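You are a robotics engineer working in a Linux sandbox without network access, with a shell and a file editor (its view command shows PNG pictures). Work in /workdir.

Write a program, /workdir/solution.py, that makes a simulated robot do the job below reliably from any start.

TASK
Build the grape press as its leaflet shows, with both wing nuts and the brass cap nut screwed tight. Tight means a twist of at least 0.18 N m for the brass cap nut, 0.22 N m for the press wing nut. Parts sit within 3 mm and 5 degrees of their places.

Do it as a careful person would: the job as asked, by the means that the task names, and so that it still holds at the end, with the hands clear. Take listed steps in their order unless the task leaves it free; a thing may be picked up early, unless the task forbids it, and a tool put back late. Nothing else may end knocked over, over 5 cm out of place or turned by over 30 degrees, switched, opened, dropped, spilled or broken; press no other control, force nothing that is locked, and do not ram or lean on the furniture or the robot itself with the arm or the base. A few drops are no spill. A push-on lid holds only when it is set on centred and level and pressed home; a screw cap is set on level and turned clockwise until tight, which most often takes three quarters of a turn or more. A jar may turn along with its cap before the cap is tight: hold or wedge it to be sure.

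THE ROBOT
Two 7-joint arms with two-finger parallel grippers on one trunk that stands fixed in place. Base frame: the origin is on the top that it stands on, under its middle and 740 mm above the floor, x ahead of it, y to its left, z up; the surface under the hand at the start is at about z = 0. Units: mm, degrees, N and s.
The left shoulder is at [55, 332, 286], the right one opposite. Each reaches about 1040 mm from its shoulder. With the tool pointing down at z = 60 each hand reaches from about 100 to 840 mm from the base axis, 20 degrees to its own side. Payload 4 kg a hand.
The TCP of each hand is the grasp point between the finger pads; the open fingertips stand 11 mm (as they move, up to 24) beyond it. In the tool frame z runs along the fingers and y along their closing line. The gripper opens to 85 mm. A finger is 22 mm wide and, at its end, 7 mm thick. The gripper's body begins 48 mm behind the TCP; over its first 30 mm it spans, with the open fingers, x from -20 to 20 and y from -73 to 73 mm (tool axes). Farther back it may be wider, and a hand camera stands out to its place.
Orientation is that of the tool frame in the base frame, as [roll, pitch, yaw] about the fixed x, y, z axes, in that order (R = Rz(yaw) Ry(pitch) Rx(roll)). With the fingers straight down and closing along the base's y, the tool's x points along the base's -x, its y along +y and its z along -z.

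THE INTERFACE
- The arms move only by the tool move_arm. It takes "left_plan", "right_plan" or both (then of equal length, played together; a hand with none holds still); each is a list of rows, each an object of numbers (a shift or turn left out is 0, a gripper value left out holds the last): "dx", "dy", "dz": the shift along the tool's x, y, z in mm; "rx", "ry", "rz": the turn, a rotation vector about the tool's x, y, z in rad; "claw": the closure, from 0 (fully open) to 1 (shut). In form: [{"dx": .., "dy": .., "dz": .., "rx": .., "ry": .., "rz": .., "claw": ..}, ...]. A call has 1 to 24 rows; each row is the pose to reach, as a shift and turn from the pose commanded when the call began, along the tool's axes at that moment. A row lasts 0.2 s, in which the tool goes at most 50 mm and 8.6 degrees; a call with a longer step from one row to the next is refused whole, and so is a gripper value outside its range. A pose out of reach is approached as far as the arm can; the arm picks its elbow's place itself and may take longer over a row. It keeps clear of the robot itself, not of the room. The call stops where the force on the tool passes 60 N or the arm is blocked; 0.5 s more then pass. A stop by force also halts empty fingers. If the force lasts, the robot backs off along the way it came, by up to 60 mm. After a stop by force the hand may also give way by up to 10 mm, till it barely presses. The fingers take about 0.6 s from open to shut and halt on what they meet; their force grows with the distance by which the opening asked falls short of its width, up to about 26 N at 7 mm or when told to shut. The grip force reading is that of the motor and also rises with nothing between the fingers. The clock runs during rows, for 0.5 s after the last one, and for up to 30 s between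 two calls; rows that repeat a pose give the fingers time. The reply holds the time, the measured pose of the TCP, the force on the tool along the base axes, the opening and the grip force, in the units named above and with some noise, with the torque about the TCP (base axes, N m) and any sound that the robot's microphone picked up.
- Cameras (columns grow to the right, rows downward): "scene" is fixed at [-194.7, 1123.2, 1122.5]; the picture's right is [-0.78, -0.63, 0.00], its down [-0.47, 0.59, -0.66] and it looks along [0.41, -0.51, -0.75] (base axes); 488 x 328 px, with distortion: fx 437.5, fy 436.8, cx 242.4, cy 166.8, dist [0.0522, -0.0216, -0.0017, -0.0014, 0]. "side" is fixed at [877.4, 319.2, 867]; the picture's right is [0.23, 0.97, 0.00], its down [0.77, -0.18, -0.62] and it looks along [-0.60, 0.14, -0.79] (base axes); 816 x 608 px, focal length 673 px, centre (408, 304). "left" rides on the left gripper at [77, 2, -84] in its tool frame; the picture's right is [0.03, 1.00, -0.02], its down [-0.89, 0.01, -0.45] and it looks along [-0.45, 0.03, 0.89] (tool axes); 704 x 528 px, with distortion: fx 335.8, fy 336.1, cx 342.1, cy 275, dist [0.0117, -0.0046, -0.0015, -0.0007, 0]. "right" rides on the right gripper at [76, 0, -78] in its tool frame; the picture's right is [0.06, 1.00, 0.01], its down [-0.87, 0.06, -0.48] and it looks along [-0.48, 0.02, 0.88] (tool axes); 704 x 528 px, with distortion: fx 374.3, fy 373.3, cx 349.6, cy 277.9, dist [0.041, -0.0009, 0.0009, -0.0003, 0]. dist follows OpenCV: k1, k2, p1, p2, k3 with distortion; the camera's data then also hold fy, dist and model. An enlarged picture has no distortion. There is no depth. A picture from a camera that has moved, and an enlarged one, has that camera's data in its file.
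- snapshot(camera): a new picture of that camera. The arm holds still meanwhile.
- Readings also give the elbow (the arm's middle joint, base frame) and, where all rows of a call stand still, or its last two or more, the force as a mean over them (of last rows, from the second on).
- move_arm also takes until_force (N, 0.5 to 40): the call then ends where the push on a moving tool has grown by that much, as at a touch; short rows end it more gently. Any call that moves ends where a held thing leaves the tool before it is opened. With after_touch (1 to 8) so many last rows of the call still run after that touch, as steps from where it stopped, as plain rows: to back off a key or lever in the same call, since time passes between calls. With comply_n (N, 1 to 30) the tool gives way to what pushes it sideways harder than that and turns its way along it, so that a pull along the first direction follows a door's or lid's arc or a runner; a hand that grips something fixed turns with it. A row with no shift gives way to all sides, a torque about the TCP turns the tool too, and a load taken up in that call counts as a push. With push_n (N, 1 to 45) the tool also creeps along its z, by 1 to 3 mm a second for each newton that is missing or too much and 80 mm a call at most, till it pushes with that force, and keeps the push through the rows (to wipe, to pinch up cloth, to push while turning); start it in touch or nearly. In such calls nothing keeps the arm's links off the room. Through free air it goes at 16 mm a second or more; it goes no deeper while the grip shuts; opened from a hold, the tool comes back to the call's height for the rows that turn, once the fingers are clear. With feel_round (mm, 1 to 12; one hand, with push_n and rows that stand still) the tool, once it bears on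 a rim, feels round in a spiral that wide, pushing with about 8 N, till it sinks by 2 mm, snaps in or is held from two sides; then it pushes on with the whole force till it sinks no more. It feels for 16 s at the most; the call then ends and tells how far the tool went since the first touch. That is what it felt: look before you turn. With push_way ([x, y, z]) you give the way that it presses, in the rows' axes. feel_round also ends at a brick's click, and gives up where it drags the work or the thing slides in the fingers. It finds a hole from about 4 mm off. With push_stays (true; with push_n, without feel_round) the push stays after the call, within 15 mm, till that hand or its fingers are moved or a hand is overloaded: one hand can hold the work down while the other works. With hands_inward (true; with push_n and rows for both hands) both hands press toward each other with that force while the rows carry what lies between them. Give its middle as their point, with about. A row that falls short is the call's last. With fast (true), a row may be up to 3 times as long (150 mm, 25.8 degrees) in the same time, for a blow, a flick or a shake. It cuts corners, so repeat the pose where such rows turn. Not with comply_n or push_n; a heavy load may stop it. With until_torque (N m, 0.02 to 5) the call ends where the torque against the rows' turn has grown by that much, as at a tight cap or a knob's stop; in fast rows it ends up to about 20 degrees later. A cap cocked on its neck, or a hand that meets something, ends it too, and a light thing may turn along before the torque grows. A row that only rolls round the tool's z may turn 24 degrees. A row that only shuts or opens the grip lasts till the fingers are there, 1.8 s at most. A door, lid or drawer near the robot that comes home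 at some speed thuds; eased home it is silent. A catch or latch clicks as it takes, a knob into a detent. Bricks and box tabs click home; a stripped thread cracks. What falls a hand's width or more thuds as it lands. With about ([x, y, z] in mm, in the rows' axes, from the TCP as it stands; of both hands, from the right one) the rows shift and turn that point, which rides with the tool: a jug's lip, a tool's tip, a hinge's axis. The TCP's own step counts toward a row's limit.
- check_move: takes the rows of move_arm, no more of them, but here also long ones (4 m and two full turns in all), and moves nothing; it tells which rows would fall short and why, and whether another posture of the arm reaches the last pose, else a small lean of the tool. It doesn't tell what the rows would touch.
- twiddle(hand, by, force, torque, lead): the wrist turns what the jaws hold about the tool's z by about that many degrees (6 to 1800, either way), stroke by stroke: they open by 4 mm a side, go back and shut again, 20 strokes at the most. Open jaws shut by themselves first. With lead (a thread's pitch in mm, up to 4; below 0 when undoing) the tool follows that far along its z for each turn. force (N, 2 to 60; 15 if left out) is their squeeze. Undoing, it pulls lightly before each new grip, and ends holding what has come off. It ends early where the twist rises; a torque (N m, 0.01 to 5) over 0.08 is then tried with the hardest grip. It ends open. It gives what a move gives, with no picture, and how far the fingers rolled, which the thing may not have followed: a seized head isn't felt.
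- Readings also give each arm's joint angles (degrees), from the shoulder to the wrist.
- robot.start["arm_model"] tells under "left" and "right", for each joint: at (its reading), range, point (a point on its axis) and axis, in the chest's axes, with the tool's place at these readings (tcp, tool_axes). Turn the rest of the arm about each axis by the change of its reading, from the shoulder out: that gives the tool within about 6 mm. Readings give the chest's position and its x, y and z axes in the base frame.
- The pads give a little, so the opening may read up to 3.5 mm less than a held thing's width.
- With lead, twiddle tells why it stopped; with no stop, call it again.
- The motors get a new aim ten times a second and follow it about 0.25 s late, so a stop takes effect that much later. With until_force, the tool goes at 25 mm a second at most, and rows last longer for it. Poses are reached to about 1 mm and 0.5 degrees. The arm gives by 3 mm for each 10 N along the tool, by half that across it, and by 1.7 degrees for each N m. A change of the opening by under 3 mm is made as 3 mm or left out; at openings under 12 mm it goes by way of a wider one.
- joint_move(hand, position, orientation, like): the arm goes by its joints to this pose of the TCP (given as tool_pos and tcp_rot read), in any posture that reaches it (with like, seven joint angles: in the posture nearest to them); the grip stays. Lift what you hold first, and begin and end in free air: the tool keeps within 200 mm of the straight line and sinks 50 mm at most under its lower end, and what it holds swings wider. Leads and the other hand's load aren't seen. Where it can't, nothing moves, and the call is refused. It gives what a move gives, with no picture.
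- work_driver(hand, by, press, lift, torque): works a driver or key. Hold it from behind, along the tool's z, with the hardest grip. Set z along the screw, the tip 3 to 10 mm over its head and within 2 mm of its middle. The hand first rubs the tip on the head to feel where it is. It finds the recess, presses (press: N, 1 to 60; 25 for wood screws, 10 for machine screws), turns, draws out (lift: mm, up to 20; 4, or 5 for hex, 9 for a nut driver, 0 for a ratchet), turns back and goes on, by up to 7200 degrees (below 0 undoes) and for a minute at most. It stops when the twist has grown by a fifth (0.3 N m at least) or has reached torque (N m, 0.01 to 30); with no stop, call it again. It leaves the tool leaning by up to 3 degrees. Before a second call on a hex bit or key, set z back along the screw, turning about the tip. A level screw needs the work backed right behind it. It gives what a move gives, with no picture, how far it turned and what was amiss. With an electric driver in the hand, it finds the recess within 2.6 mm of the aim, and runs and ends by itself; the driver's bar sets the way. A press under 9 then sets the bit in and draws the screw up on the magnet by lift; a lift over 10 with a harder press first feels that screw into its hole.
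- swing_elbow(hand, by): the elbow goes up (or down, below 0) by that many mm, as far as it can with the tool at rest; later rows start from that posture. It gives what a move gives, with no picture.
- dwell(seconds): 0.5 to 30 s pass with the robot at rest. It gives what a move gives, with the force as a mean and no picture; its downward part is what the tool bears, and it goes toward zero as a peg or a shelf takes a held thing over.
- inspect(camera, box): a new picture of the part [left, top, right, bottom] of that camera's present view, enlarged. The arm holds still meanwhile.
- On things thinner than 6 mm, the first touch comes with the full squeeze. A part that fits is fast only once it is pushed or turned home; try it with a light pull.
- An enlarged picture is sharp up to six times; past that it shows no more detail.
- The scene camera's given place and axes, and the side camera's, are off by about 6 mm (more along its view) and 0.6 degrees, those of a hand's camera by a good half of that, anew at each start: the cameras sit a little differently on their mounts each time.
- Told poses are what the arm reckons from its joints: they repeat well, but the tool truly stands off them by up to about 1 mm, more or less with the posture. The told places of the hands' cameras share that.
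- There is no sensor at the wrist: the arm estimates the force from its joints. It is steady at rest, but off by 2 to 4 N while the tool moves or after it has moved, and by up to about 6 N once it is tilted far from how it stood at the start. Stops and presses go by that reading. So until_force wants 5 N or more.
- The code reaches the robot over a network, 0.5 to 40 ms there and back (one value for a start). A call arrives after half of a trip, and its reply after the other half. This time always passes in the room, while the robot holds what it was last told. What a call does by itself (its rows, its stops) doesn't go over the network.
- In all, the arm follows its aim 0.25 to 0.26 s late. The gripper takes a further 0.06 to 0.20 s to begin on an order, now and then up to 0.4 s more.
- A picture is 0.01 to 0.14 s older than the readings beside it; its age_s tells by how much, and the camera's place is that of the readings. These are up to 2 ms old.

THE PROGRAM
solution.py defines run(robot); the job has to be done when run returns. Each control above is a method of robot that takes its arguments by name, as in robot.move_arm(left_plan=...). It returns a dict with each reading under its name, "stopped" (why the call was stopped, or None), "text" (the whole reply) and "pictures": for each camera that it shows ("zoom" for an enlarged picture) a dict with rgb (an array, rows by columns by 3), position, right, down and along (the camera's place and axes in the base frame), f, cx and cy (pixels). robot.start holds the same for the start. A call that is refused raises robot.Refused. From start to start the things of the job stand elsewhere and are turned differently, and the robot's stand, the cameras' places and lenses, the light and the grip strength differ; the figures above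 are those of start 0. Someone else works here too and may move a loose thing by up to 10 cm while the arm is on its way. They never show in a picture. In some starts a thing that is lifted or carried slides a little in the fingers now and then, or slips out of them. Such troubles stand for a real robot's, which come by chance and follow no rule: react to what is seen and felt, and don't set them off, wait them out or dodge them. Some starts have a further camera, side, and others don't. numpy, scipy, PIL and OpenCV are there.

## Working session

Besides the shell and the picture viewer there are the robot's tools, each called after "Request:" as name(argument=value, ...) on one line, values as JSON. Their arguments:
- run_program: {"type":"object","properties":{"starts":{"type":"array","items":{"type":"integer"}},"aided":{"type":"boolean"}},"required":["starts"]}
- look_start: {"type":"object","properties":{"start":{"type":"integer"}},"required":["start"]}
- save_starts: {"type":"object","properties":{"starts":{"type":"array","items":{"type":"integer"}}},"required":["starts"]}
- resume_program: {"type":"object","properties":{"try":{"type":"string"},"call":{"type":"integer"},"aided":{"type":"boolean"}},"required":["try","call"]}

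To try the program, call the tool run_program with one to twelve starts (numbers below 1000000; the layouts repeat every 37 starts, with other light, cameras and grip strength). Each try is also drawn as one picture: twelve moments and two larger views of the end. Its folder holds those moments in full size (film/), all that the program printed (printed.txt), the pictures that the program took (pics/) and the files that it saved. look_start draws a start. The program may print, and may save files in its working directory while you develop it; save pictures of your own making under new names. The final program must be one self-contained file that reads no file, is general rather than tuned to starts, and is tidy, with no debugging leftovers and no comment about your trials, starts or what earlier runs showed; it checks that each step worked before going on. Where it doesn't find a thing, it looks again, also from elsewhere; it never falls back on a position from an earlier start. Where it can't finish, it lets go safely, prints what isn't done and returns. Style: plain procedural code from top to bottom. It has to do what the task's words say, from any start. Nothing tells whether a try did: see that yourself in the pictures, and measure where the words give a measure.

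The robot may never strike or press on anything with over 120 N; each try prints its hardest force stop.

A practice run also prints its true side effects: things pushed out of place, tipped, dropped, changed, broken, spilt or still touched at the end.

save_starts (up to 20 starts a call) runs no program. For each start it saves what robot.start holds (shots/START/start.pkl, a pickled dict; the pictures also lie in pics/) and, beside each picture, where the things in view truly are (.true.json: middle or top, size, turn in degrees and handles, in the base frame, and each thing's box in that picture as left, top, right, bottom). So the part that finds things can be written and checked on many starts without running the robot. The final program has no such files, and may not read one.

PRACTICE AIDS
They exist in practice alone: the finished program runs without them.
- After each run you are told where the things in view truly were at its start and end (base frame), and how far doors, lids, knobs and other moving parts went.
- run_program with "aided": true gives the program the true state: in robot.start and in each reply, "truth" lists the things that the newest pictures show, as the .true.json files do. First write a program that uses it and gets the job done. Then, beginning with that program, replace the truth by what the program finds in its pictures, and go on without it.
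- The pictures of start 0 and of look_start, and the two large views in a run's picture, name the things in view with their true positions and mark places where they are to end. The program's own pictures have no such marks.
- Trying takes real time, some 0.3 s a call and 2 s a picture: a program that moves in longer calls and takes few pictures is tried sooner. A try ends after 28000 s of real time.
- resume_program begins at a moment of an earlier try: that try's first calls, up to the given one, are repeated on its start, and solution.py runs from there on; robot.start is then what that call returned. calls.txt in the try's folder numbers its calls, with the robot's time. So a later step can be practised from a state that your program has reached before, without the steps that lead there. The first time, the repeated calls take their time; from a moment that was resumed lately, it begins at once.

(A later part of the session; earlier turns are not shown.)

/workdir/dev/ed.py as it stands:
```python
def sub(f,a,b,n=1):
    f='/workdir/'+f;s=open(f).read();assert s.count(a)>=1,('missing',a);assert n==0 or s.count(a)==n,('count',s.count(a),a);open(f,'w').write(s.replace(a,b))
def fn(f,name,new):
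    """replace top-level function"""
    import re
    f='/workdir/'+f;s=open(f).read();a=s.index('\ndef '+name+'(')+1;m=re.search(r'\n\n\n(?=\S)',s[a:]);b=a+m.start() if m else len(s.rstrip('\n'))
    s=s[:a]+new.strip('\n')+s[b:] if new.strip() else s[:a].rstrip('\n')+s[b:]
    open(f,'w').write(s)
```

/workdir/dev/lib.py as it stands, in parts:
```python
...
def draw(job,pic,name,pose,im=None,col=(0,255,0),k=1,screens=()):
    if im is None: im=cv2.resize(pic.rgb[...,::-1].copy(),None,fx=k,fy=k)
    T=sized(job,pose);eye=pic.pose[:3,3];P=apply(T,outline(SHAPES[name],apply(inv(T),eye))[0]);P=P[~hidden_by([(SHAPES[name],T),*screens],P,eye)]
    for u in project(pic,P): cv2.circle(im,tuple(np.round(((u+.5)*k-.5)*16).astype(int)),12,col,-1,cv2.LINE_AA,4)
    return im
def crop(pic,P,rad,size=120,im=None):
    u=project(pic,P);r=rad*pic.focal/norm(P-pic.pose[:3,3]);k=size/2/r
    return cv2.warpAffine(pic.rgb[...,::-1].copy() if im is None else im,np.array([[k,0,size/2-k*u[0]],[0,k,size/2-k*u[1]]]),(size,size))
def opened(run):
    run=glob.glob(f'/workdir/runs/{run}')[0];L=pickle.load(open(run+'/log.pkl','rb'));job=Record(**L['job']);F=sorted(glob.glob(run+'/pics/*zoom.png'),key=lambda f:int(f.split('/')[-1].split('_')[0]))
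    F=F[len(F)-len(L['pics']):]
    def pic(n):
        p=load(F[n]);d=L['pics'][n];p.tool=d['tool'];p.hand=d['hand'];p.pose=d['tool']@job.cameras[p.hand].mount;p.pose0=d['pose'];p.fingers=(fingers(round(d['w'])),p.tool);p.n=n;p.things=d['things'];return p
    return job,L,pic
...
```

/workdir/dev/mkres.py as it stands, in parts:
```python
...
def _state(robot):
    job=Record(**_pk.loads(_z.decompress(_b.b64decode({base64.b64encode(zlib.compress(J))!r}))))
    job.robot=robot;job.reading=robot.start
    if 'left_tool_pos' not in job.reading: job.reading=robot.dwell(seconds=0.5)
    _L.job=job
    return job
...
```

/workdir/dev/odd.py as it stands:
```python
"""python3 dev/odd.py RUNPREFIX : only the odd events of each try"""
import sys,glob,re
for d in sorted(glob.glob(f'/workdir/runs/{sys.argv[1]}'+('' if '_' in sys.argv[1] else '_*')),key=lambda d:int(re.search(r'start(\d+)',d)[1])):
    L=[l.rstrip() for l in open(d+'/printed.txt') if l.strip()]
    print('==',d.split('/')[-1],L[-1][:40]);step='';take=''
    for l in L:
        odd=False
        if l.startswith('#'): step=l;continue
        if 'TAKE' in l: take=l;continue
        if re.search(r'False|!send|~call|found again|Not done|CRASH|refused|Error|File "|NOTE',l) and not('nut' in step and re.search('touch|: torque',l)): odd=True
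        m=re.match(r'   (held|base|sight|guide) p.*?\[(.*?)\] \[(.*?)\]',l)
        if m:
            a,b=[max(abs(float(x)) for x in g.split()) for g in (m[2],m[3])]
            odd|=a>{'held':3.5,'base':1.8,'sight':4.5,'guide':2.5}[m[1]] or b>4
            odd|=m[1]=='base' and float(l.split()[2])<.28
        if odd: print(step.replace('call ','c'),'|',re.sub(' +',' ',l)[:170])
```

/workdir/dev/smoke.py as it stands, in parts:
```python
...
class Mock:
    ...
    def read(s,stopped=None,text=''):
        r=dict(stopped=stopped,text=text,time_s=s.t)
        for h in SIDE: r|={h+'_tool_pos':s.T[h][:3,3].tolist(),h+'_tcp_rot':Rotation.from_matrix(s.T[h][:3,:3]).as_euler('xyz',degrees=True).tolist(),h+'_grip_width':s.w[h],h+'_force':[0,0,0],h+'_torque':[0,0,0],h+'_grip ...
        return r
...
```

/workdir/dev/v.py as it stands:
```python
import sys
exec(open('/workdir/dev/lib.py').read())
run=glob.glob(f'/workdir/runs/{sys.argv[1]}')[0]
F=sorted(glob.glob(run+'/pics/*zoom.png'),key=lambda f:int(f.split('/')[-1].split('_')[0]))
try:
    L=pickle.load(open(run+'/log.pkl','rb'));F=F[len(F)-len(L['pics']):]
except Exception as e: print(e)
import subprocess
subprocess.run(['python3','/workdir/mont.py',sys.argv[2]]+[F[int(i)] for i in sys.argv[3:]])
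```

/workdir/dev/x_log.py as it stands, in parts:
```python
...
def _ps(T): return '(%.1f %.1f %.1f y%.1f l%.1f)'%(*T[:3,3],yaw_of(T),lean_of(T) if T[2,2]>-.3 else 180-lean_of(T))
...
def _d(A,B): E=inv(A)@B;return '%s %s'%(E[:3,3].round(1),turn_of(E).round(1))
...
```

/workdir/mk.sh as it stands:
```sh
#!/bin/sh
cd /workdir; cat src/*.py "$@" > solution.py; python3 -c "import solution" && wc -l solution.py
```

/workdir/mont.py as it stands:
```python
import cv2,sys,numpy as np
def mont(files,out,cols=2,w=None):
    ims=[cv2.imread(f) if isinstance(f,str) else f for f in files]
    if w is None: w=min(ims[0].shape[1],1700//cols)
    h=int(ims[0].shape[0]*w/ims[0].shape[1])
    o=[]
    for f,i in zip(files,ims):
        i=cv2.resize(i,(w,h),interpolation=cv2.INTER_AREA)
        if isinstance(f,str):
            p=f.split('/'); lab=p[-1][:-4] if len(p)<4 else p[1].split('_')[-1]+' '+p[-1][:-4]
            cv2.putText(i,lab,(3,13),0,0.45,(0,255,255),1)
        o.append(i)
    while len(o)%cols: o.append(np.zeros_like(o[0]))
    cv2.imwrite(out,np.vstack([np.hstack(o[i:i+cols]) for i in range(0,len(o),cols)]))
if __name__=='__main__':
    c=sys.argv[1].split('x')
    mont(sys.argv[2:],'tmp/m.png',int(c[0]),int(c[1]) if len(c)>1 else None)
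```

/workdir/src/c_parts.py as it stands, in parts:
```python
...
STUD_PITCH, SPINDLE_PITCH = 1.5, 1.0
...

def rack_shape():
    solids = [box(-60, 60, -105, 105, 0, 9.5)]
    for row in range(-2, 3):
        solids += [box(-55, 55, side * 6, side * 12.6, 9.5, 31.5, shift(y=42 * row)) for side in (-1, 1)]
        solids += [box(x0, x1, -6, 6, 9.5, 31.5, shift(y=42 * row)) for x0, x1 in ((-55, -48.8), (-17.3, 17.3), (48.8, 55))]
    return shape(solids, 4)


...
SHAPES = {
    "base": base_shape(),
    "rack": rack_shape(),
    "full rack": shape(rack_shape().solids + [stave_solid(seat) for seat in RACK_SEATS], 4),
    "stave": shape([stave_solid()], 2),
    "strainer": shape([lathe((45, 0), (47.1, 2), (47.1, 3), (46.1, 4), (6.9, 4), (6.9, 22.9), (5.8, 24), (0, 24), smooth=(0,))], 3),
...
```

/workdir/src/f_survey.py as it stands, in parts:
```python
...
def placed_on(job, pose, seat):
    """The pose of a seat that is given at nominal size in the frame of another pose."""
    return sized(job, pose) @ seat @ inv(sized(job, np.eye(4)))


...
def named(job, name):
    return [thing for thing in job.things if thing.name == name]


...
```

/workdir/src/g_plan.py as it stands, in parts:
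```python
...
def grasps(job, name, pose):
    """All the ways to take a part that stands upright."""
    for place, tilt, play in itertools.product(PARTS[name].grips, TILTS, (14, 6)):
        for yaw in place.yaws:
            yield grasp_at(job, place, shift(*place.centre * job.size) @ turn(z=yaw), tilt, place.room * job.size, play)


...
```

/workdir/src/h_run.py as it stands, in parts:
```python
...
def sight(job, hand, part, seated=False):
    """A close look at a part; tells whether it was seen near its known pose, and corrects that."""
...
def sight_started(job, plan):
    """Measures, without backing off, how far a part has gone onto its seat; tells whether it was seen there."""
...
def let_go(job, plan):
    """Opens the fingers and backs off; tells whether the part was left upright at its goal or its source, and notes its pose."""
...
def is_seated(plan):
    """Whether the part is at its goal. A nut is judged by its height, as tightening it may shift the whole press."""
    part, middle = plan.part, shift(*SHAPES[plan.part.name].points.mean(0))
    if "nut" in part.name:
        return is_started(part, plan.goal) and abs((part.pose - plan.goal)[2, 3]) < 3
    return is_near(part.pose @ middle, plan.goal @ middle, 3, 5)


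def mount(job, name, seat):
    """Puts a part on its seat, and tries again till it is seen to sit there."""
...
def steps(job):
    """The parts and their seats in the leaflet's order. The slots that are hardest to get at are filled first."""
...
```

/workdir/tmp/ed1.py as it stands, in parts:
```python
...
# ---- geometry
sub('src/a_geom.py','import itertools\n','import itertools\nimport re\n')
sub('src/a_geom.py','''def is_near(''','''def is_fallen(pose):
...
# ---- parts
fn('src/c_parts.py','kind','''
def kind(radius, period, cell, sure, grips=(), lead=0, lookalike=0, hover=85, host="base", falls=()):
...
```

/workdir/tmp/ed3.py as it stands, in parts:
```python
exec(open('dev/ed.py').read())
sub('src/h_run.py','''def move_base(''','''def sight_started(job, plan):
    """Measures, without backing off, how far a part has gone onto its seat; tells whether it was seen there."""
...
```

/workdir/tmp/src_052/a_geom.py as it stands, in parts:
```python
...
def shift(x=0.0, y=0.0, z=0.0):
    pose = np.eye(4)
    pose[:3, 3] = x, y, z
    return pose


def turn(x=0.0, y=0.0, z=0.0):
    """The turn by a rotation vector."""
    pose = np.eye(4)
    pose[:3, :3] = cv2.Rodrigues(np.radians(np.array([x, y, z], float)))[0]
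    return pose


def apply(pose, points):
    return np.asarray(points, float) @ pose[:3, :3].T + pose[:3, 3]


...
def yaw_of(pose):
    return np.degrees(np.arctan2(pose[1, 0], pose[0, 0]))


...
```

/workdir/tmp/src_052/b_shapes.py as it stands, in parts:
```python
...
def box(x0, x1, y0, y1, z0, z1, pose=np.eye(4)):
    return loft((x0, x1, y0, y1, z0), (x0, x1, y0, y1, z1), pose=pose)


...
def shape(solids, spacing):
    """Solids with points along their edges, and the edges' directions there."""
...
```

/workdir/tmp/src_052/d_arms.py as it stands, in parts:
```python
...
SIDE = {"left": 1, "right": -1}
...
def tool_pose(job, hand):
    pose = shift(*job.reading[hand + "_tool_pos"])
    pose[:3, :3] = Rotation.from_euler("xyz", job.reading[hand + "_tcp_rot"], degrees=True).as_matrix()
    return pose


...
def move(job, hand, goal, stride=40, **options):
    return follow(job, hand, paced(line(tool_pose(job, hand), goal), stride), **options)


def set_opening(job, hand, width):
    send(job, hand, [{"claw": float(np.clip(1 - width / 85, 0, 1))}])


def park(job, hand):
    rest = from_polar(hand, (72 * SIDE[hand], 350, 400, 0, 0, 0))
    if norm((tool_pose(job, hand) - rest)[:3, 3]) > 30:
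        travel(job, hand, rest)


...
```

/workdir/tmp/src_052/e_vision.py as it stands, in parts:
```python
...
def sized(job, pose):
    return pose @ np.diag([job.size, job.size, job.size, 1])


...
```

```bash
cd /workdir && cat dev/x_log.py dev/mkres.py dev/ed.py; cat dev/o.sh
```

```text
# ======== dev logging
import time as _t, pickle as _pk
np.set_printoptions(suppress=True,linewidth=200,precision=2)
_L=Record(n=0,pics=[],fits=[],t0=_t.time(),job=None,depth=0,calls=0)
def _ps(T): return '(%.1f %.1f %.1f y%.1f l%.1f)'%(*T[:3,3],yaw_of(T),lean_of(T) if T[2,2]>-.3 else 180-lean_of(T))
def _wrap(name,after=None,before=None):
    if name not in globals(): return
    f=globals()[name]
    def g(*a,**k):
        if before: before(*a,**k)
        r=f(*a,**k)
        if after: after(r,*a,**k)
        return r
    globals()[name]=g
def _pic(p,job,hand,frame):
    p.n=_L.n;_L.n+=1;_L.pics.append(dict(hand=hand,tool=p.tool,pose=p.pose,w=opening(job,hand),size=job.size,things=[(t.name,t.pose.copy()) for t in job.things]))
_wrap('take_picture',_pic)
_wrap('fit',lambda r,job,p,name,guess,spread,*a,**k:_L.fits.append((p[0].n,name,guess,r.pose,r.score,r.share,job.size,spread)))
def _send(r,job,hand,rows,**k):
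    if not r or 'out of reach' in job.reading['text']: print('   !send c%d t%.1f'%(_L.calls,job.reading['time_s']),hand,len(rows),*k,(job.reading['stopped'] or '').split(';')[0][11:90].replace(' (%s hand)'%hand,'').replace('the force on the tool changed by as much as was asked','touch').replace('the torque grew by the amount asked','torque'),*[l.split('can:')[1] for l in job.reading['text'].split('\n') if 'out of reach' in l],_ps(tool_pose(job,hand)),np.round(job.reading[hand+'_joint angles']).astype(int) if 'out of reach' in job.reading['text'] else '')
_wrap('send',_send)
def _st(job): return '[t%.0f w%.0f p%d]'%(job.reading['time_s'],_t.time()-_L.t0,_L.n)
_wrap('new_job',lambda r,*a:setattr(_L,'job',r))
_wrap('find_base',lambda r,job:print(_st(job),'base',_ps(job.base.pose),job.size))
_wrap('least_squares',lambda r,*a,**k:print('  calib n',len(r.fun)//6-2,'rms',np.sqrt((r.fun[:-12].reshape(-1,6)**2).mean(0)),r.x))
_wrap('calibrate',lambda r,job:print(_st(job),'calibrated',r,_ps(job.base.pose),'%.4f'%job.size))
_wrap('survey',lambda r,job:print(_st(job),'survey','leaflet',_ps(job.leaflet),*[t.name+_ps(t.pose) for t in job.things]))
_wrap('find_staves',lambda r,job:print(_st(job),'staves',*[_ps(t.pose) for t in job.things if t.name=='stave']))
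def _tk(job,plan): print(_st(job),'TAKE',plan.part.name,_ps(plan.source),plan.hand,'cost %.1f w %.0f'%(plan.cost,plan.grasp.width),'tilt',plan.grasp.tilt,_ps(plan.source@plan.grasp.before),'->',_ps(plan.goal@plan.grasp.tool))
_wrap('take',lambda r,job,plan:print('   took t%.1f'%job.reading['time_s'],r,'w %.1f'%(opening(job,plan.hand)-plan.grasp.width),job.reading[plan.hand+'_gripper_force'],job.reading[plan.hand+'_force']),_tk)
_wrap('drag',None,lambda job,plan:print(_st(job),'NOTE DRAG cost %.0f tilt %d'%(plan.cost,plan.grasp.tilt),*[middle_of(job,plan.part.name,T).round() for T in(plan.source,plan.goal)]))
def _best(name): return max([f for f in _L.fits if f[0]==_L.n-1 and f[1]==name],key=lambda f:f[4])
def _d(A,B): E=inv(A)@B;return '%s %s'%(E[:3,3].round(1),turn_of(E).round(1))
_wrap('sight',lambda r,job,hand,part,*a:print('   sight p%d'%(_L.n-1),r,'%.2f sh %.2f'%_best(part.name)[4:6],_d(_L.was,_best(part.name)[3])),lambda job,hand,part,*a:setattr(_L,'was',part.pose))
_wrap('sight_held',lambda r,job,plan:print('   held p%d %.2f sh %.2f'%(_L.n-1,*_best(plan.part.name)[4:6]),_d(_L.was,plan.held),'w %.1f'%(opening(job,plan.hand)-plan.grasp.width)),lambda job,plan:setattr(_L,'was',plan.held))
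_wrap('sight_seat',lambda r,job,plan:print('   base p%d %.2f sh %.2f'%(_L.n-1,*_best(_L.fits[-1][1])[4:6]),_d(_L.was,job.base.pose)),lambda job,plan:setattr(_L,'was',job.base.pose))
_wrap('find_again',lambda r,job,part,src:_se(job,part) or print(_st(job),'  found again',part.name,_ps(part.pose)))
def _se(job,part):
    B={}
    for n,s in _L.set:
        if n not in B or s.score>B[n].score: B[n]=s
    _L.set=[]
    if B: print(_st(job),'  NOTE search',_L.spot[:2].round(),*['p%d %.2f/%.1f %s L%.0f'%(n,s.score,s.share,middle_of(job,part.name,s.pose).round().astype(int),lean_of(s.pose)) for n,s in B.items()])
_L.set=[]
_wrap('search',None,lambda job,name,spot,o:(_se(job,Record(name=name)),setattr(_L,'spot',spot)))
_wrap('find_again',None,lambda job,part,src:(setattr(_L,'spot',src[:3,3]),setattr(_L,'set',[])))
_wrap('settle',lambda r,job,P,*a:r.share>.45 and _L.set.append((min(p.n for p in P),r)))
_L.snaps=[];_L.moves=[];_L.sounds=[]
def _dump(j): return {k:v for k,v in vars(j).items() if k not in('robot','reading')}
def _snap(job,name,*a): print('#%d call %d %s'%(len(_L.snaps),_L.calls,name));_L.snaps.append((_L.calls,_pk.dumps(_dump(job))))
_wrap('mount',None,_snap)
def _ph(r,job,plan):
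    for n in range(_L.n0,_L.n):
        b=max([f for f in _L.fits if f[0]==n],key=lambda f:f[4]);print('   %spressed p%d %.2f'%('NOTE '*(n>_L.n0 or not r),n,b[4]),_d(plan.goal,b[3]),'w %.1f'%_L.pics[n]['w'])
_wrap('press_hoop',_ph,lambda job,plan:setattr(_L,'n0',_L.n))
_wrap('fit_round',lambda r,job,p,name,guess,spread,*a:spread is AT_REST and print('   guide p%d %.2f sh %.2f'%(p[0].n,r.score,r.share),_d(guess,r.pose)))
_wrap('screw_cap_nut',lambda r,job,plan:print('   tight',r,job.reading['stopped']))
def _sw(r,job,plan):
    o=[]
    for n in range(_L.n0,_L.n):
        F=[f for f in _L.fits if f[0]==n];b=max(F,key=lambda f:f[4]);o.append('%.1f/%d/%d'%((b[3][2,3]-job.base.pose[2,3])/job.size-184,yaw_of(inv(F[3][2])@b[3]),b[4]*100))
    print('   tight',r,*o)
_wrap('screw_wing_nut',_sw,lambda job,plan:setattr(_L,'n0',_L.n))
_wrap('lower',lambda r,job,plan,goal,lead:print('   short %.1f'%r,(tool_pose(job,plan.hand)-goal@inv(plan.held))[:2,3].round(1)))
def _sr(r,job,hand):
    if abs(_L.q[2])>=65: print('   straighten',hand,_ps(tool_pose(job,hand)),np.round(_L.q).astype(int),np.round(job.reading[hand+'_joint angles']).astype(int),job.reading['stopped'],'%.1fs'%(job.reading['time_s']-_L.tq))
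_wrap('straighten',_sr,lambda job,hand:(setattr(_L,'q',job.reading[hand+'_joint angles']),setattr(_L,'tq',job.reading['time_s'])))
_wrap('follow',lambda r,job,hand,poses,**k:_L.moves.append((hand,len(poses),k,r,_L.from_,poses[-1],tool_pose(job,hand),job.reading[hand+'_force'],_L.n)),lambda job,hand,poses,**k:setattr(_L,'from_',tool_pose(job,hand)))
class _R:
    def __init__(s,r): s.r=r;s.start=r.start;s.Refused=r.Refused
    def __getattr__(s,n):
        f=getattr(s.r,n)
        def g(**k):
            _L.calls+=1
            try: o=f(**k)
            except s.Refused as e: print('   refused',n,e);raise
            for l in o['text'].split('\n'):
                if 'sound' in l or 'thud' in l or 'crack' in l or 'microph' in l: print('   ~call',_L.calls,l)
            return o
        return g
_run=run
def run(robot):
    try: _run(_R(robot))
    except Exception:
        import traceback;print('CRASH',traceback.format_exc()[-900:])
    finally:
        j=_L.job
        _pk.dump(dict(pics=_L.pics,fits=_L.fits,job=_dump(j),snaps=_L.snaps,moves=_L.moves,calls=_L.calls),open('log.pkl','wb'))
        print(_st(j),'END');print(' '*3000)
"""python3 dev/mkres.py RUN STEP|end script.py : builds solution.py that resumes with the job state of that run"""
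import sys,base64,subprocess,zlib
exec(open('/workdir/dev/lib.py').read())
L=pickle.load(open(glob.glob(f'/workdir/runs/{sys.argv[1]}')[0]+'/log.pkl','rb'))
if sys.argv[2]=='end': J=pickle.dumps(L['job']);print('calls',L.get('calls'))
else:
    c,J=L['snaps'][int(sys.argv[2])];print('resume at call',c)
open('/workdir/tmp/x_res.py','w').write(f'''
import base64 as _b,zlib as _z,pickle as _pk
_STEP={sys.argv[2]!r}
def _state(robot):
    job=Record(**_pk.loads(_z.decompress(_b.b64decode({base64.b64encode(zlib.compress(J))!r}))))
    job.robot=robot;job.reading=robot.start
    if 'left_tool_pos' not in job.reading: job.reading=robot.dwell(seconds=0.5)
    _L.job=job
    return job
'''+open(sys.argv[3]).read())
subprocess.run(['/workdir/mk.sh','tmp/x_res.py','dev/x_log.py'])
def sub(f,a,b,n=1):
    f='/workdir/'+f;s=open(f).read();assert s.count(a)>=1,('missing',a);assert n==0 or s.count(a)==n,('count',s.count(a),a);open(f,'w').write(s.replace(a,b))
def fn(f,name,new):
    """replace top-level function"""
    import re
    f='/workdir/'+f;s=open(f).read();a=s.index('\ndef '+name+'(')+1;m=re.search(r'\n\n\n(?=\S)',s[a:]);b=a+m.start() if m else len(s.rstrip('\n'))
    s=s[:a]+new.strip('\n')+s[b:] if new.strip() else s[:a].rstrip('\n')+s[b:]
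    open(f,'w').write(s)
#!/bin/sh
cd /workdir; for r in "$@"; do python3 dev/odd.py $r | grep -v -e '~call' -e 'found again' -e 'refused joint' -e 'took.*False w [4-8][0-9]' -e 'hoop |  pressed' | sed 's/^#\([0-9]*\) c[0-9]* /\1 /;s/NOTE //;s/ w[0-9]* p/ p/;s/!send c[0-9]* t[0-9.]* //;s/\/1.0//g' | tr -s ' ' | cut -c1-${W:-150}; done
```

```bash
cd /workdir && cat runs/0[3-6]*/printed.txt | grep -E "^   tight (True|False) [a-zA-Z]" | sed 's/[0-9]\.[0-9]*/X/g' | sort | uniq -c; grep -h "at about" runs/0[3-6]*/printed.txt | cut -c1-200 | sort | uniq -c | head; cut -c1-250 runs/061_*/printed.txt | head -30; grep -c twiddle runs/05[34]_*/calls.txt
```

```text
      4    tight False None
      2    tight True it turns too hard, or the strokes slip, at about X N m
     33    tight True the twist at the wrist rose to the torque asked for
      2    tight True it turns too hard, or the strokes slip, at about 0.32 N m
      1 2 1385.9 tip 1.3 (283.7 77.5 218.6 y90.9 l0.6) [1.3, -2.4, -0.5] [0.21, 0.23, 0.17] it turns too hard, or the strokes slip, at about 0.31 N m | ['fingers rolled: 680.0', 'strokes: 6', 'stopped: it tur
      1 3 1430.7 tip 2.1 (283.8 77.3 219.4 y179.5 l0.2) [0.4, -0.5, -0.7] [0.0, 0.07, 0.1] it turns too hard, or the strokes slip, at about 0.29 N m | ['fingers rolled: 239.0', 'strokes: 4', 'stopped: it turn
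      1 4 1463.0 tip 3.5 (284.3 77.1 220.8 y177.8 l0.2) [0.8, -1.9, 1.3] [0.23, 0.04, 0.09] it turns too hard, or the strokes slip, at about 0.30 N m | ['fingers rolled: 149.0', 'strokes: 4', 'stopped: it tur
      1 5 1475.6 tip 5.6 (283.7 76.9 222.9 y-139.0 l0.6) [1.0, -1.8, -1.1] [0.07, 0.11, -0.11] | ['fingers rolled: 107.0', 'strokes: 4', 'stopped: it turns too hard, or the strokes slip, at about 0.32 N m']
['grape press base', 'strainer disc', 'oak stave', 'oak stave', 'oak stave', 'oak stave', 'oak stave', 'oak stave', 'oak stave', 'oak stave', 'oak stave', 'oak stave', 'basket hoop', 'press crossbar', 'spindle handle', 'thick washer'] []
['grape press base', 'strainer disc', 'oak stave', 'oak stave', 'oak stave', 'oak stave', 'oak stave', 'oak stave', 'oak stave', 'oak stave', 'oak stave', 'oak stave', 'basket hoop', 'press crossbar', 'spindle handle', 'thick washer'] []
['grape press base', 'strainer disc', 'oak stave', 'oak stave', 'oak stave', 'oak stave', 'oak stave', 'oak stave', 'oak stave', 'oak stave', 'oak stave', 'oak stave', 'basket hoop', 'press crossbar', 'spindle handle', 'thick washer'] []
runs/053_start111/calls.txt:6
runs/053_start112/calls.txt:5
runs/053_start113/calls.txt:5
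runs/053_start114/calls.txt:5
runs/053_start115/calls.txt:4
runs/053_start116/calls.txt:4
runs/053_start117/calls.txt:5
runs/053_start118/calls.txt:5
runs/053_start119/calls.txt:5
runs/053_start120/calls.txt:5
runs/053_start121/calls.txt:10
runs/053_start122/calls.txt:4
runs/054_start123/calls.txt:5
runs/054_start124/calls.txt:4
runs/054_start125/calls.txt:4
runs/054_start126/calls.txt:5
runs/054_start127/calls.txt:10
runs/054_start128/calls.txt:5
runs/054_start129/calls.txt:0
runs/054_start130/calls.txt:5
runs/054_start131/calls.txt:10
runs/054_start132/calls.txt:5
runs/054_start133/calls.txt:5
runs/054_start134/calls.txt:5
```

```bash
cd /workdir && cp -r src tmp/src_062 && cat > tmp/e.py <<'EOF'
exec(open('dev/ed.py').read())
fn('src/h_run.py','screw_cap_nut','''
def twiddle(job, plan, rest, **how):
    """Turns the cap nut by strokes and sets the open fingers straight again; tells whether the nut bore the twist."""
    job.reading = job.robot.twiddle(hand=plan.hand, lead=SPINDLE_PITCH, **how)
    borne = "torque asked" in (job.reading["stopped"] or "")
    set_opening(job, plan.hand, plan.grasp.open)
    move(job, plan.hand, rest @ turn(z=yaw_of(inv(rest) @ tool_pose(job, plan.hand))), 5, until_force=12)
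    return borne


def screw_cap_nut(job, plan):
    """Turns the held cap nut down till it has twice borne the twist, then as hard as the pads allow.

    The fingertips are kept low on the nut, but off the handle."""
    here, stops = tool_pose(job, plan.hand), 0
    rest = shift(z=(plan.goal @ inv(plan.held) - here)[2, 3] + 1.5) @ here
    for _ in range(16):
        stops = stops + 1 if twiddle(job, plan, rest, by=300, force=20, torque=0.2) else 0
        twiddle(job, plan, rest, by=60, force=60, torque=0.35)
        if stops == 2:
            return sight_started(job, plan)
    return False
''')
sub('src/a_geom.py','import re\n','')
sub('dev/x_log.py',"            for l in o['text'].split('\\n'):\n","            if n=='twiddle': print('   tw t%.0f'%o['time_s'],k['by'],k['torque'],o[k['hand']+'_tool_pos'],o[k['hand']+'_tcp_rot'],*[l[:60] for l in o['text'].split('\\n') if l.startswith(('fingers','strokes','stopped'))])\n            for l in o['text'].split('\\n'):\n")
EOF
python3 tmp/e.py; grep -n "re\.\(search\|match\)" src/*.py; ls dev; cat dev/x_from.py 2>/dev/null
```

```text
basic.py
cr.py
dims.py
e1.py
e2.py
e3.py
e3head.py
e4.py
e5.py
e6head.py
e7.py
e8.py
ed.py
kin.py
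lib.py
mkres.py
models0.py
o.sh
odd.py
ortho_all.py
ov.py
p.sh
q.sh
smoke.py
smoke.sh
stats.py
t1.py
t10.py
t11.py
t12.py
t13.py
t14.py
t15.py
t16.py
t17.py
t18.py
t19.py
t2.py
t20.py
t21.py
t3.py
t4.py
t5.py
t6.py
t7.py
t8.py
t9.py
v.py
x_drag.py
x_drop.py
x_hoop.py
x_inj.py
x_log.py
x_short.py
x_survey.py
```

```bash
cd /workdir && cat > dev/x_from.py <<'EOF'
def run(robot):
    job=_state(robot)
    try:
        for name,seat in steps(job)[int(_STEP):int(_STEP)+_COUNT]:
            mount(job,name,seat)
    except Stuck as e: print('Not done',e)
    for hand in sorted(SIDE, key=lambda hand: hand != job.hand): park(job,hand)
_COUNT=1
EOF
cat > tmp/x.py <<'EOF'
def run(robot):
    job=_state(robot)
    hand=min(SIDE,key=lambda h:tool_pose(job,h)[2,3]);job.hand=hand
    part=named(job,'cap nut')[0]
    g=next(grasps(job,'cap nut',part.pose))
    goal=placed_on(job,job.base.pose,shift(z=208))
    goal=goal@turn(z=yaw_of(inv(goal)@tool_pose(job,hand)@inv(g.tool)))
    plan=Record(hand=hand,part=part,grasp=g,held=inv(g.tool),goal=goal,source=goal,seat=shift(z=208))
    print(_ps(tool_pose(job,hand)),_ps(goal@g.tool))
    print(screw_cap_nut(job,plan),_d(goal,part.pose))
    print(let_go(job,plan),sight(job,hand,part,True),is_seated(plan),_d(goal,part.pose))
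EOF
python3 dev/mkres.py 054_start131 18 tmp/x.py
```

```text
1829 solution.py
resume at call 775
```

Request:
resume_program(try="054_start131", call=796)

```text
start 131: the program ran to its end; ended at 1716 s after 46 calls; force stops 0; side effects: none; picture: runs/063_start131/film.png
truly, at the start (base frame, mm): grape press base middle [347.0, 117.0, 82.0], turned -85.0 degrees; strainer disc middle [238.0, -86.0, 2.0], turned 173.0 degrees; oak stave middle [310.0, 348.0, 47.0], turned 108.0 degrees; oak stave middle [348.0, 360.0, 47.0], turned 108.0 degrees; oak stave middle [385.0, 373.0, 47.0], turned 108.0 degrees; oak stave middle [423.0, 385.0, 47.0], turned -72.0 degrees; oak stave middle [460.0, 397.0, 47.0], turned 108.0 degrees; oak stave middle [329.0, 289.0, 47.0], turned 108.0 degrees; oak stave middle [367.0, 301.0, 47.0], turned 108.0 degrees; oak stave middle [404.0, 314.0, 47.0], turned 105.0 degrees; oak stave middle [442.0, 326.0, 47.0], turned 108.0 degrees; oak stave middle [480.0, 338.0, 47.0], turned 108.0 degrees; basket hoop middle [431.0, -136.0, 6.0], turned -76.0 degrees; press crossbar middle [531.0, 239.0, 38.0], turned -117.0 degrees; spindle handle middle [495.0, 30.0, -3.0], turned 89.0 degrees; thick washer middle [72.0, 89.0, -5.0], turned 137.0 degrees
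truly, at the end (base frame, mm): grape press base middle [347.0, 116.0, 82.0], turned -85.0 degrees; strainer disc middle [358.0, 118.0, 30.0], turned -161.0 degrees; oak stave middle [307.0, 96.0, 66.0], turned -67.0 degrees; oak stave middle [385.0, 164.0, 66.0], turned -31.0 degrees; oak stave middle [407.0, 139.0, 66.0], turned 113.0 degrees; oak stave middle [329.0, 71.0, 66.0], turned -31.0 degrees; oak stave middle [353.0, 171.0, 66.0], turned 5.0 degrees; oak stave middle [362.0, 63.0, 66.0], turned -175.0 degrees; oak stave middle [410.0, 105.0, 66.0], turned -103.0 degrees; oak stave middle [393.0, 77.0, 66.0], turned 41.0 degrees; oak stave middle [321.0, 158.0, 66.0], turned 41.0 degrees; oak stave middle [304.0, 129.0, 66.0], turned 77.0 degrees; basket hoop middle [357.0, 117.0, 116.0], turned 94.0 degrees; press crossbar middle [357.0, 117.0, 146.0], turned 95.0 degrees; spindle handle middle [356.0, 117.0, 180.0], turned -85.0 degrees; thick washer middle [349.0, 212.0, 160.0], turned -87.0 degrees
```

```bash
cd /workdir; cut -c1-220 runs/063_start131/printed.txt
```

```text
(357.2 117.2 218.0 y54.6 l0.4) (357.4 116.5 212.6 y54.6 l0.0)
   tw t1475 300 0.2 [356.9, 117.4, 217.2] [-179.7, 0.4, -65.7] fingers rolled: 300.0 strokes: 3
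   tw t1483 60 0.35 [357.6, 117.3, 213.6] [179.8, 0.1, -125.8] fingers rolled: 60.0 strokes: 1
   tw t1507 300 0.2 [357.4, 116.6, 212.8] [179.5, -0.4, 114.4] fingers rolled: 300.0 strokes: 3
   tw t1523 60 0.35 [357.4, 116.1, 214.0] [179.9, -0.8, 99.5] fingers rolled: 60.0 strokes: 1
   tw t1555 300 0.2 [356.8, 117.2, 212.8] [179.5, -0.2, 159.0] fingers rolled: 300.0 strokes: 3
   tw t1562 60 0.35 [357.5, 116.5, 214.1] [-179.9, -0.1, 99.2] fingers rolled: 60.0 strokes: 1
   tw t1594 300 0.2 [356.6, 117.2, 212.8] [179.4, -0.3, 159.1] fingers rolled: 300.0 strokes: 3
   tw t1602 60 0.35 [357.4, 116.7, 214.0] [179.9, -0.5, 99.0] fingers rolled: 60.0 strokes: 1
   tw t1634 300 0.2 [357.2, 116.9, 212.6] [179.4, -0.5, 159.0] fingers rolled: 300.0 strokes: 3
   tw t1643 60 0.35 [357.2, 117.1, 213.7] [179.8, -0.4, 99.2] fingers rolled: 60.0 strokes: 1
   tw t1670 300 0.2 [357.1, 116.8, 214.0] [179.7, -0.2, 179.5] fingers rolled: 150.0 strokes: 3 stopped: the twist at the wrist rose to the torque asked for
   tw t1680 60 0.35 [357.2, 116.9, 214.3] [179.8, -0.1, 119.2] fingers rolled: 60.0 strokes: 1
   tw t1702 300 0.2 [357.4, 117.0, 213.9] [179.9, 0.6, -62.7] fingers rolled: 1.0 strokes: 2 stopped: the twist at the wrist rose to the torque asked for
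   tw t1712 60 0.35 [357.4, 117.2, 214.1] [179.9, 0.5, -122.6] fingers rolled: 60.0 strokes: 1
   tight True None
True [ 0.2  0.6 -0.8] [-0.  -0.2  0. ]
   sight p1 True 0.80 sh 0.87 [ 0.1  0.5 -0.1] [-0.   0.1  0. ]
True True True [ 0.6  0.8 -0.8] [-0.1 -0.1  0. ]
[t1716 w587 p2] END
                                                                                                                                                                                                                            
```

```bash
cd /workdir && grep -h "calibrated\|found again cap" runs/054_start127/printed.txt runs/054_start131/printed.txt | cut -c1-200; sed -n '/^#11 /,$p' runs/054_start129/printed.txt | cut -c1-200 | head -30
```

```text
[t81 w107 p15] calibrated True (389.9 7.7 -5.2 y89.1 l0.0) 0.9610
[t1726 w2291 p200]   found again cap nut (295.2 17.8 7.8 y-178.7 l90.0)
[t69 w79 p15] calibrated True (357.2 116.9 -8.7 y-84.8 l0.0) 0.9364
[t1802 w2565 p209]   found again cap nut (267.4 118.5 4.5 y4.8 l90.0)
#11 call 342 hoop
[t624 w735 p96] TAKE hoop (465.4 -314.1 -2.4 y55.6 l0.0) right cost 0.3 w 5 tilt 0 (416.5 -280.7 37.6 y55.6 l0.0) -> (237.1 -12.1 152.6 y-7.5 l0.0)
   sight p96 True 0.70 sh 1.00 [-0.1  0.8 -0. ] [ 0.  -0.  -0.1]
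   guide p97 0.70 sh 0.78 [0.1 0.1 0. ] [-0.1 -0.  -0. ]
   took t639.8 True w -0.1 27.7 [-1.8, 0.6, 0.3]
   base p98 0.52 sh 0.44 [-0.  -0.1 -0.1] [ 0.   0.  -0.1]
   held p100 0.53 sh 0.73 [ 0.2  0.3 -0.4] [ 0.8 -0.1  0.1] w -0.1
   pressed p101 0.54 [1.8 0.6 0.5] [ 0.4 -0.3 -0.3] w 5.3
   sight p102 True 0.58 sh 0.93 [ 1.2 -0.1 -0.8] [ 0.1  0.6 60. ]
   base p103 0.52 sh 0.44 [ 0.   0.  -0.2] [-0.   0.  -0.1]
[t679 w824 p104] TAKE hoop (231.5 -70.4 112.6 y52.5 l0.2) right cost 0.0 w 5 tilt 0 (184.6 -34.2 152.7 y52.5 l0.2) -> (237.2 -12.2 152.3 y-7.7 l0.0)
   sight p104 True 0.60 sh 0.99 [ 0.2 -0.   0.1] [ -0.1   0.1 -60.2]
   took t686.1 False w 80.2 0.1 [-1.1, 0.8, -0.1]
[t686 w829 p105] TAKE hoop (231.6 -70.3 112.8 y-7.7 l0.3) right cost 0.0 w 5 tilt 0 (239.8 -11.4 152.6 y-7.7 l0.3) -> (237.2 -12.2 152.3 y-7.7 l0.0)
   sight p105 True 0.57 sh 1.00 [ 0.1  0.  -0.1] [-0.2 -0.2 -0.4]
   guide p106 0.55 sh 0.75 [-0.4  0.2 -0.4] [0.1 0.  0. ]
   took t700.7 True w -0.1 28.3 [-0.5, 1.4, -0.5]
   pressed p107 0.53 [0.8 0.8 0.6] [ 0.1 -0.5 -0.1] w 4.8
   sight p108 True 0.59 sh 0.91 [ 0.8  0.2 -0.4] [-0.2  0.4 65.3]
   base p109 0.52 sh 0.44 [-0.2 -0.1 -0.1] [0. 0. 0.]
[t727 w899 p110] TAKE hoop (231.3 -70.4 112.6 y57.9 l0.2) right cost 0.1 w 5 tilt 0 (181.2 -38.8 152.6 y57.9 l0.2) -> (237.0 -12.2 152.2 y-7.6 l0.0)
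   sight p110 True 0.62 sh 0.98 [ 0.2 -0.1  0.1] [  0.    0.2 -67. ]
   took t734.2 False w 80.0 0.0 [-0.5, 0.2, 0.5]
[t734 w905 p111] TAKE hoop (231.4 -70.3 112.6 y-9.1 l0.3) right cost 0.0 w 5 tilt 0 (241.0 -11.6 152.4 y-9.1 l0.3) -> (237.0 -12.2 152.2 y-7.6 l0.0)
   sight p111 True 0.58 sh 1.00 [-0.1  0.1 -0.3] [-0.1 -0.2  0.9]
   guide p112 0.55 sh 0.75 [-0.2  0.   0.1] [0. 0. 0.]
   took t748.6 True w -0.1 28.1 [-0.7, 0.5, -0.2]
   pressed p113 0.51 [-0.9  0.7  0.3] [ 0.2 -0.1  0.5] w 4.8
   sight p114 True 0.59 sh 0.90 [ 0.1  0.2 -0.2] [-0.5  0.1 61.1]
   base p115 0.54 sh 0.46 [ 0.1 -0.1  0. ] [0. 0. 0.]
```

```bash
cd /workdir && cat dev/cr.py; cat dev/lib.py; python3 dev/v.py 054_start131 3x600 206 207 208
```

```text
"""python3 dev/cr.py RUN W x,y,z(base frame) radius picnos"""
exec(open('/workdir/dev/lib.py').read())
job,L,pic=opened(sys.argv[1]);W=int(sys.argv[2]);P=apply(sized(job,job.base.pose),eval(sys.argv[3]));ims=[]
for n in sys.argv[5:]:
    p=pic(int(n));p.rgb=np.uint8(np.clip((p.rgb/255)**.6*280,0,255));im=crop(p,P,float(sys.argv[4]),W);cv2.putText(im,n,(3,14),0,.5,(0,255,255),1);ims.append(im)
c=min(max(1,1330//W),len(ims));ims+=[ims[0]*0]*(-len(ims)%c)
cv2.imwrite('/workdir/tmp/m.png',np.vstack([np.hstack(ims[i:i+c]) for i in range(0,len(ims),c)]))
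import sys,glob,json,pickle,time;sys.path.insert(0,"/workdir")
for f_ in sorted(glob.glob('/workdir/src/*.py')): exec(compile(open(f_).read(),f_,'exec'))
from mont import mont
np.set_printoptions(suppress=True,linewidth=200,precision=2)
def load(f):
    p=json.load(open(f[:-4]+'.json'));p['rgb']=cv2.imread(f)[...,::-1].copy()
    image=cv2.GaussianBlur(np.log(np.float32(p['rgb'])+20),(0,0),0.8);F=edge_field(image)
    return Record(pose=camera_pose(p),focal=p['f'],centre=np.array([p['cx'],p['cy']]),rgb=p['rgb'],image=image,edges=np.dstack([F.real,F.imag,abs(F)]),grain=4*np.median(abs(F))+2e-5,file=f)
def truth(S):
    pts={}
    for f in glob.glob(f'/workdir/shots/{S%37}/pics/*.true.json'):
        t=json.load(open(f));t=t if isinstance(t,list) else t.get('things',t)
        for o in t: pts[(o['name'],tuple(o['centre']))]=o
    return list(pts.values())
def draw(job,pic,name,pose,im=None,col=(0,255,0),k=1,screens=()):
    if im is None: im=cv2.resize(pic.rgb[...,::-1].copy(),None,fx=k,fy=k)
    T=sized(job,pose);eye=pic.pose[:3,3];P=apply(T,outline(SHAPES[name],apply(inv(T),eye))[0]);P=P[~hidden_by([(SHAPES[name],T),*screens],P,eye)]
    for u in project(pic,P): cv2.circle(im,tuple(np.round(((u+.5)*k-.5)*16).astype(int)),12,col,-1,cv2.LINE_AA,4)
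    return im
def crop(pic,P,rad,size=120,im=None):
    u=project(pic,P);r=rad*pic.focal/norm(P-pic.pose[:3,3]);k=size/2/r
    return cv2.warpAffine(pic.rgb[...,::-1].copy() if im is None else im,np.array([[k,0,size/2-k*u[0]],[0,k,size/2-k*u[1]]]),(size,size))
def opened(run):
    run=glob.glob(f'/workdir/runs/{run}')[0];L=pickle.load(open(run+'/log.pkl','rb'));job=Record(**L['job']);F=sorted(glob.glob(run+'/pics/*zoom.png'),key=lambda f:int(f.split('/')[-1].split('_')[0]))
    F=F[len(F)-len(L['pics']):]
    def pic(n):
        p=load(F[n]);d=L['pics'][n];p.tool=d['tool'];p.hand=d['hand'];p.pose=d['tool']@job.cameras[p.hand].mount;p.pose0=d['pose'];p.fingers=(fingers(round(d['w'])),p.tool);p.n=n;p.things=d['things'];return p
    return job,L,pic
def ps(T): return '(%.1f %.1f %.1f y%.1f l%.1f)'%(*T[:3,3],yaw_of(T),lean_of(T) if T[2,2]>-.3 else 180-lean_of(T))
```

View /workdir/tmp/m.png

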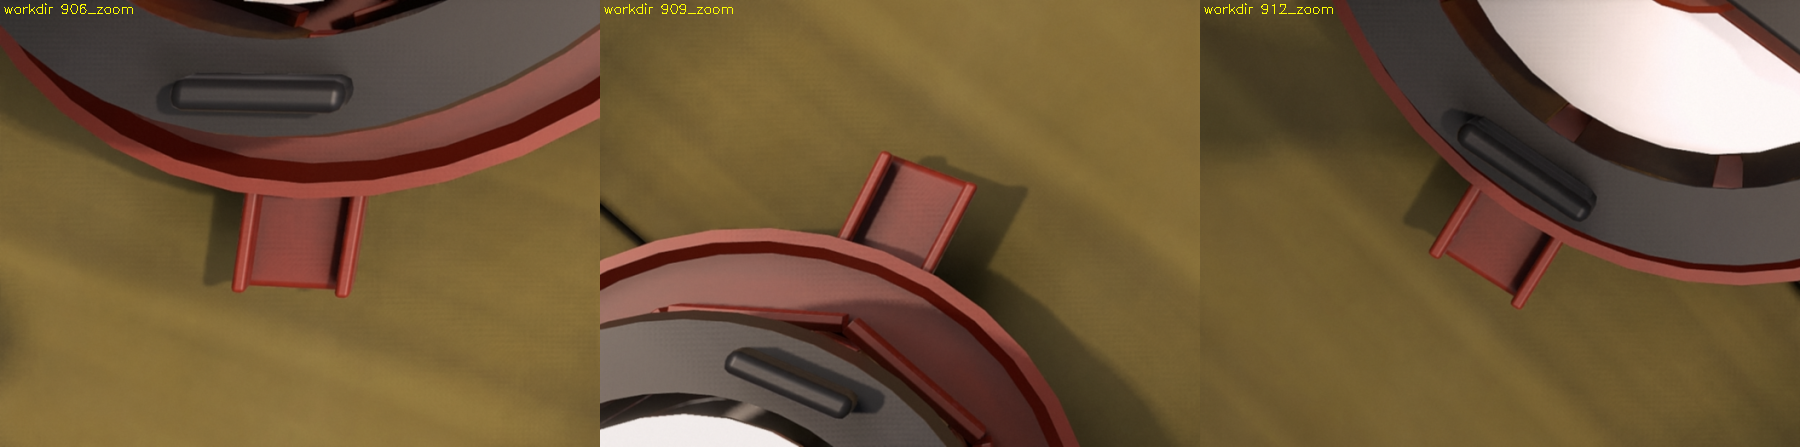

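```bash
cd /workdir && cat > tmp/t.py <<'EOF'
exec(open('dev/lib.py').read())
job,L,pic=opened('054_start131')
P=[pic(n) for n in (206,207,208)]
k=P[0].rgb.shape[1]/600
def tri(obs):
    A=np.zeros((3,3));b=np.zeros(3)
    for i,(u,v) in obs:
        p=P[i];r=p.pose[:3,:3]@(*((np.array([u-600*i,v])*k-p.centre)/p.focal),1);r/=norm(r);M=np.eye(3)-np.outer(r,r);A+=M;b+=M@p.pose[:3,3]
    return apply(inv(sized(job,job.base.pose)),np.linalg.solve(A,b))
print(tri([(0,(238,291)),(1,(972,186)),(2,(1434,255))]),tri([(0,(342,296)),(1,(886,154)),(2,(1517,305))]))
EOF
python3 tmp/t.py
```

```text
[  -9.61 -108.13   29.03] [  11.83 -108.08   28.15]
```

```bash
cd /workdir && cat > tmp/e.py <<'EOF'
exec(open('dev/ed.py').read())
sub('src/c_parts.py','def rack_shape():','''def spouts_shape():
    """The base's spout, on both of the sides where it may be."""
    sides = [turn(z=yaw) @ shift(0, 108, 24) @ turn(x=-14) for yaw in (0, 180)]
    return shape([box(x0, x1, -22, 0, 0, z, at) for at in sides for x0, x1, z in ((-12, -9, 6), (-9, 9, 2), (9, 12, 6))], 3)


def rack_shape():''')
sub('src/c_parts.py','    "rack": rack_shape(),\n','    "spouts": spouts_shape(),\n    "rack": rack_shape(),\n')
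EOF
python3 tmp/e.py; cat > tmp/t.py <<'EOF'
exec(open('dev/lib.py').read())
job,L,pic=opened('054_start131')
ims=[]
for n in (206,207,208,3,5,7,9,11,13):
    p=pic(n);im=draw(job,p,'spouts',job.base.pose,screens=[(SHAPES['base'],sized(job,job.base.pose))])
    ims.append(crop(p,apply(sized(job,job.base.pose),(0,-98,30)),28,400,im))
cv2.imwrite('tmp/m.png',np.vstack([np.hstack(ims[i:i+3]) for i in (0,3,6)]))
EOF
python3 tmp/t.py
```

```text
(no output)
```

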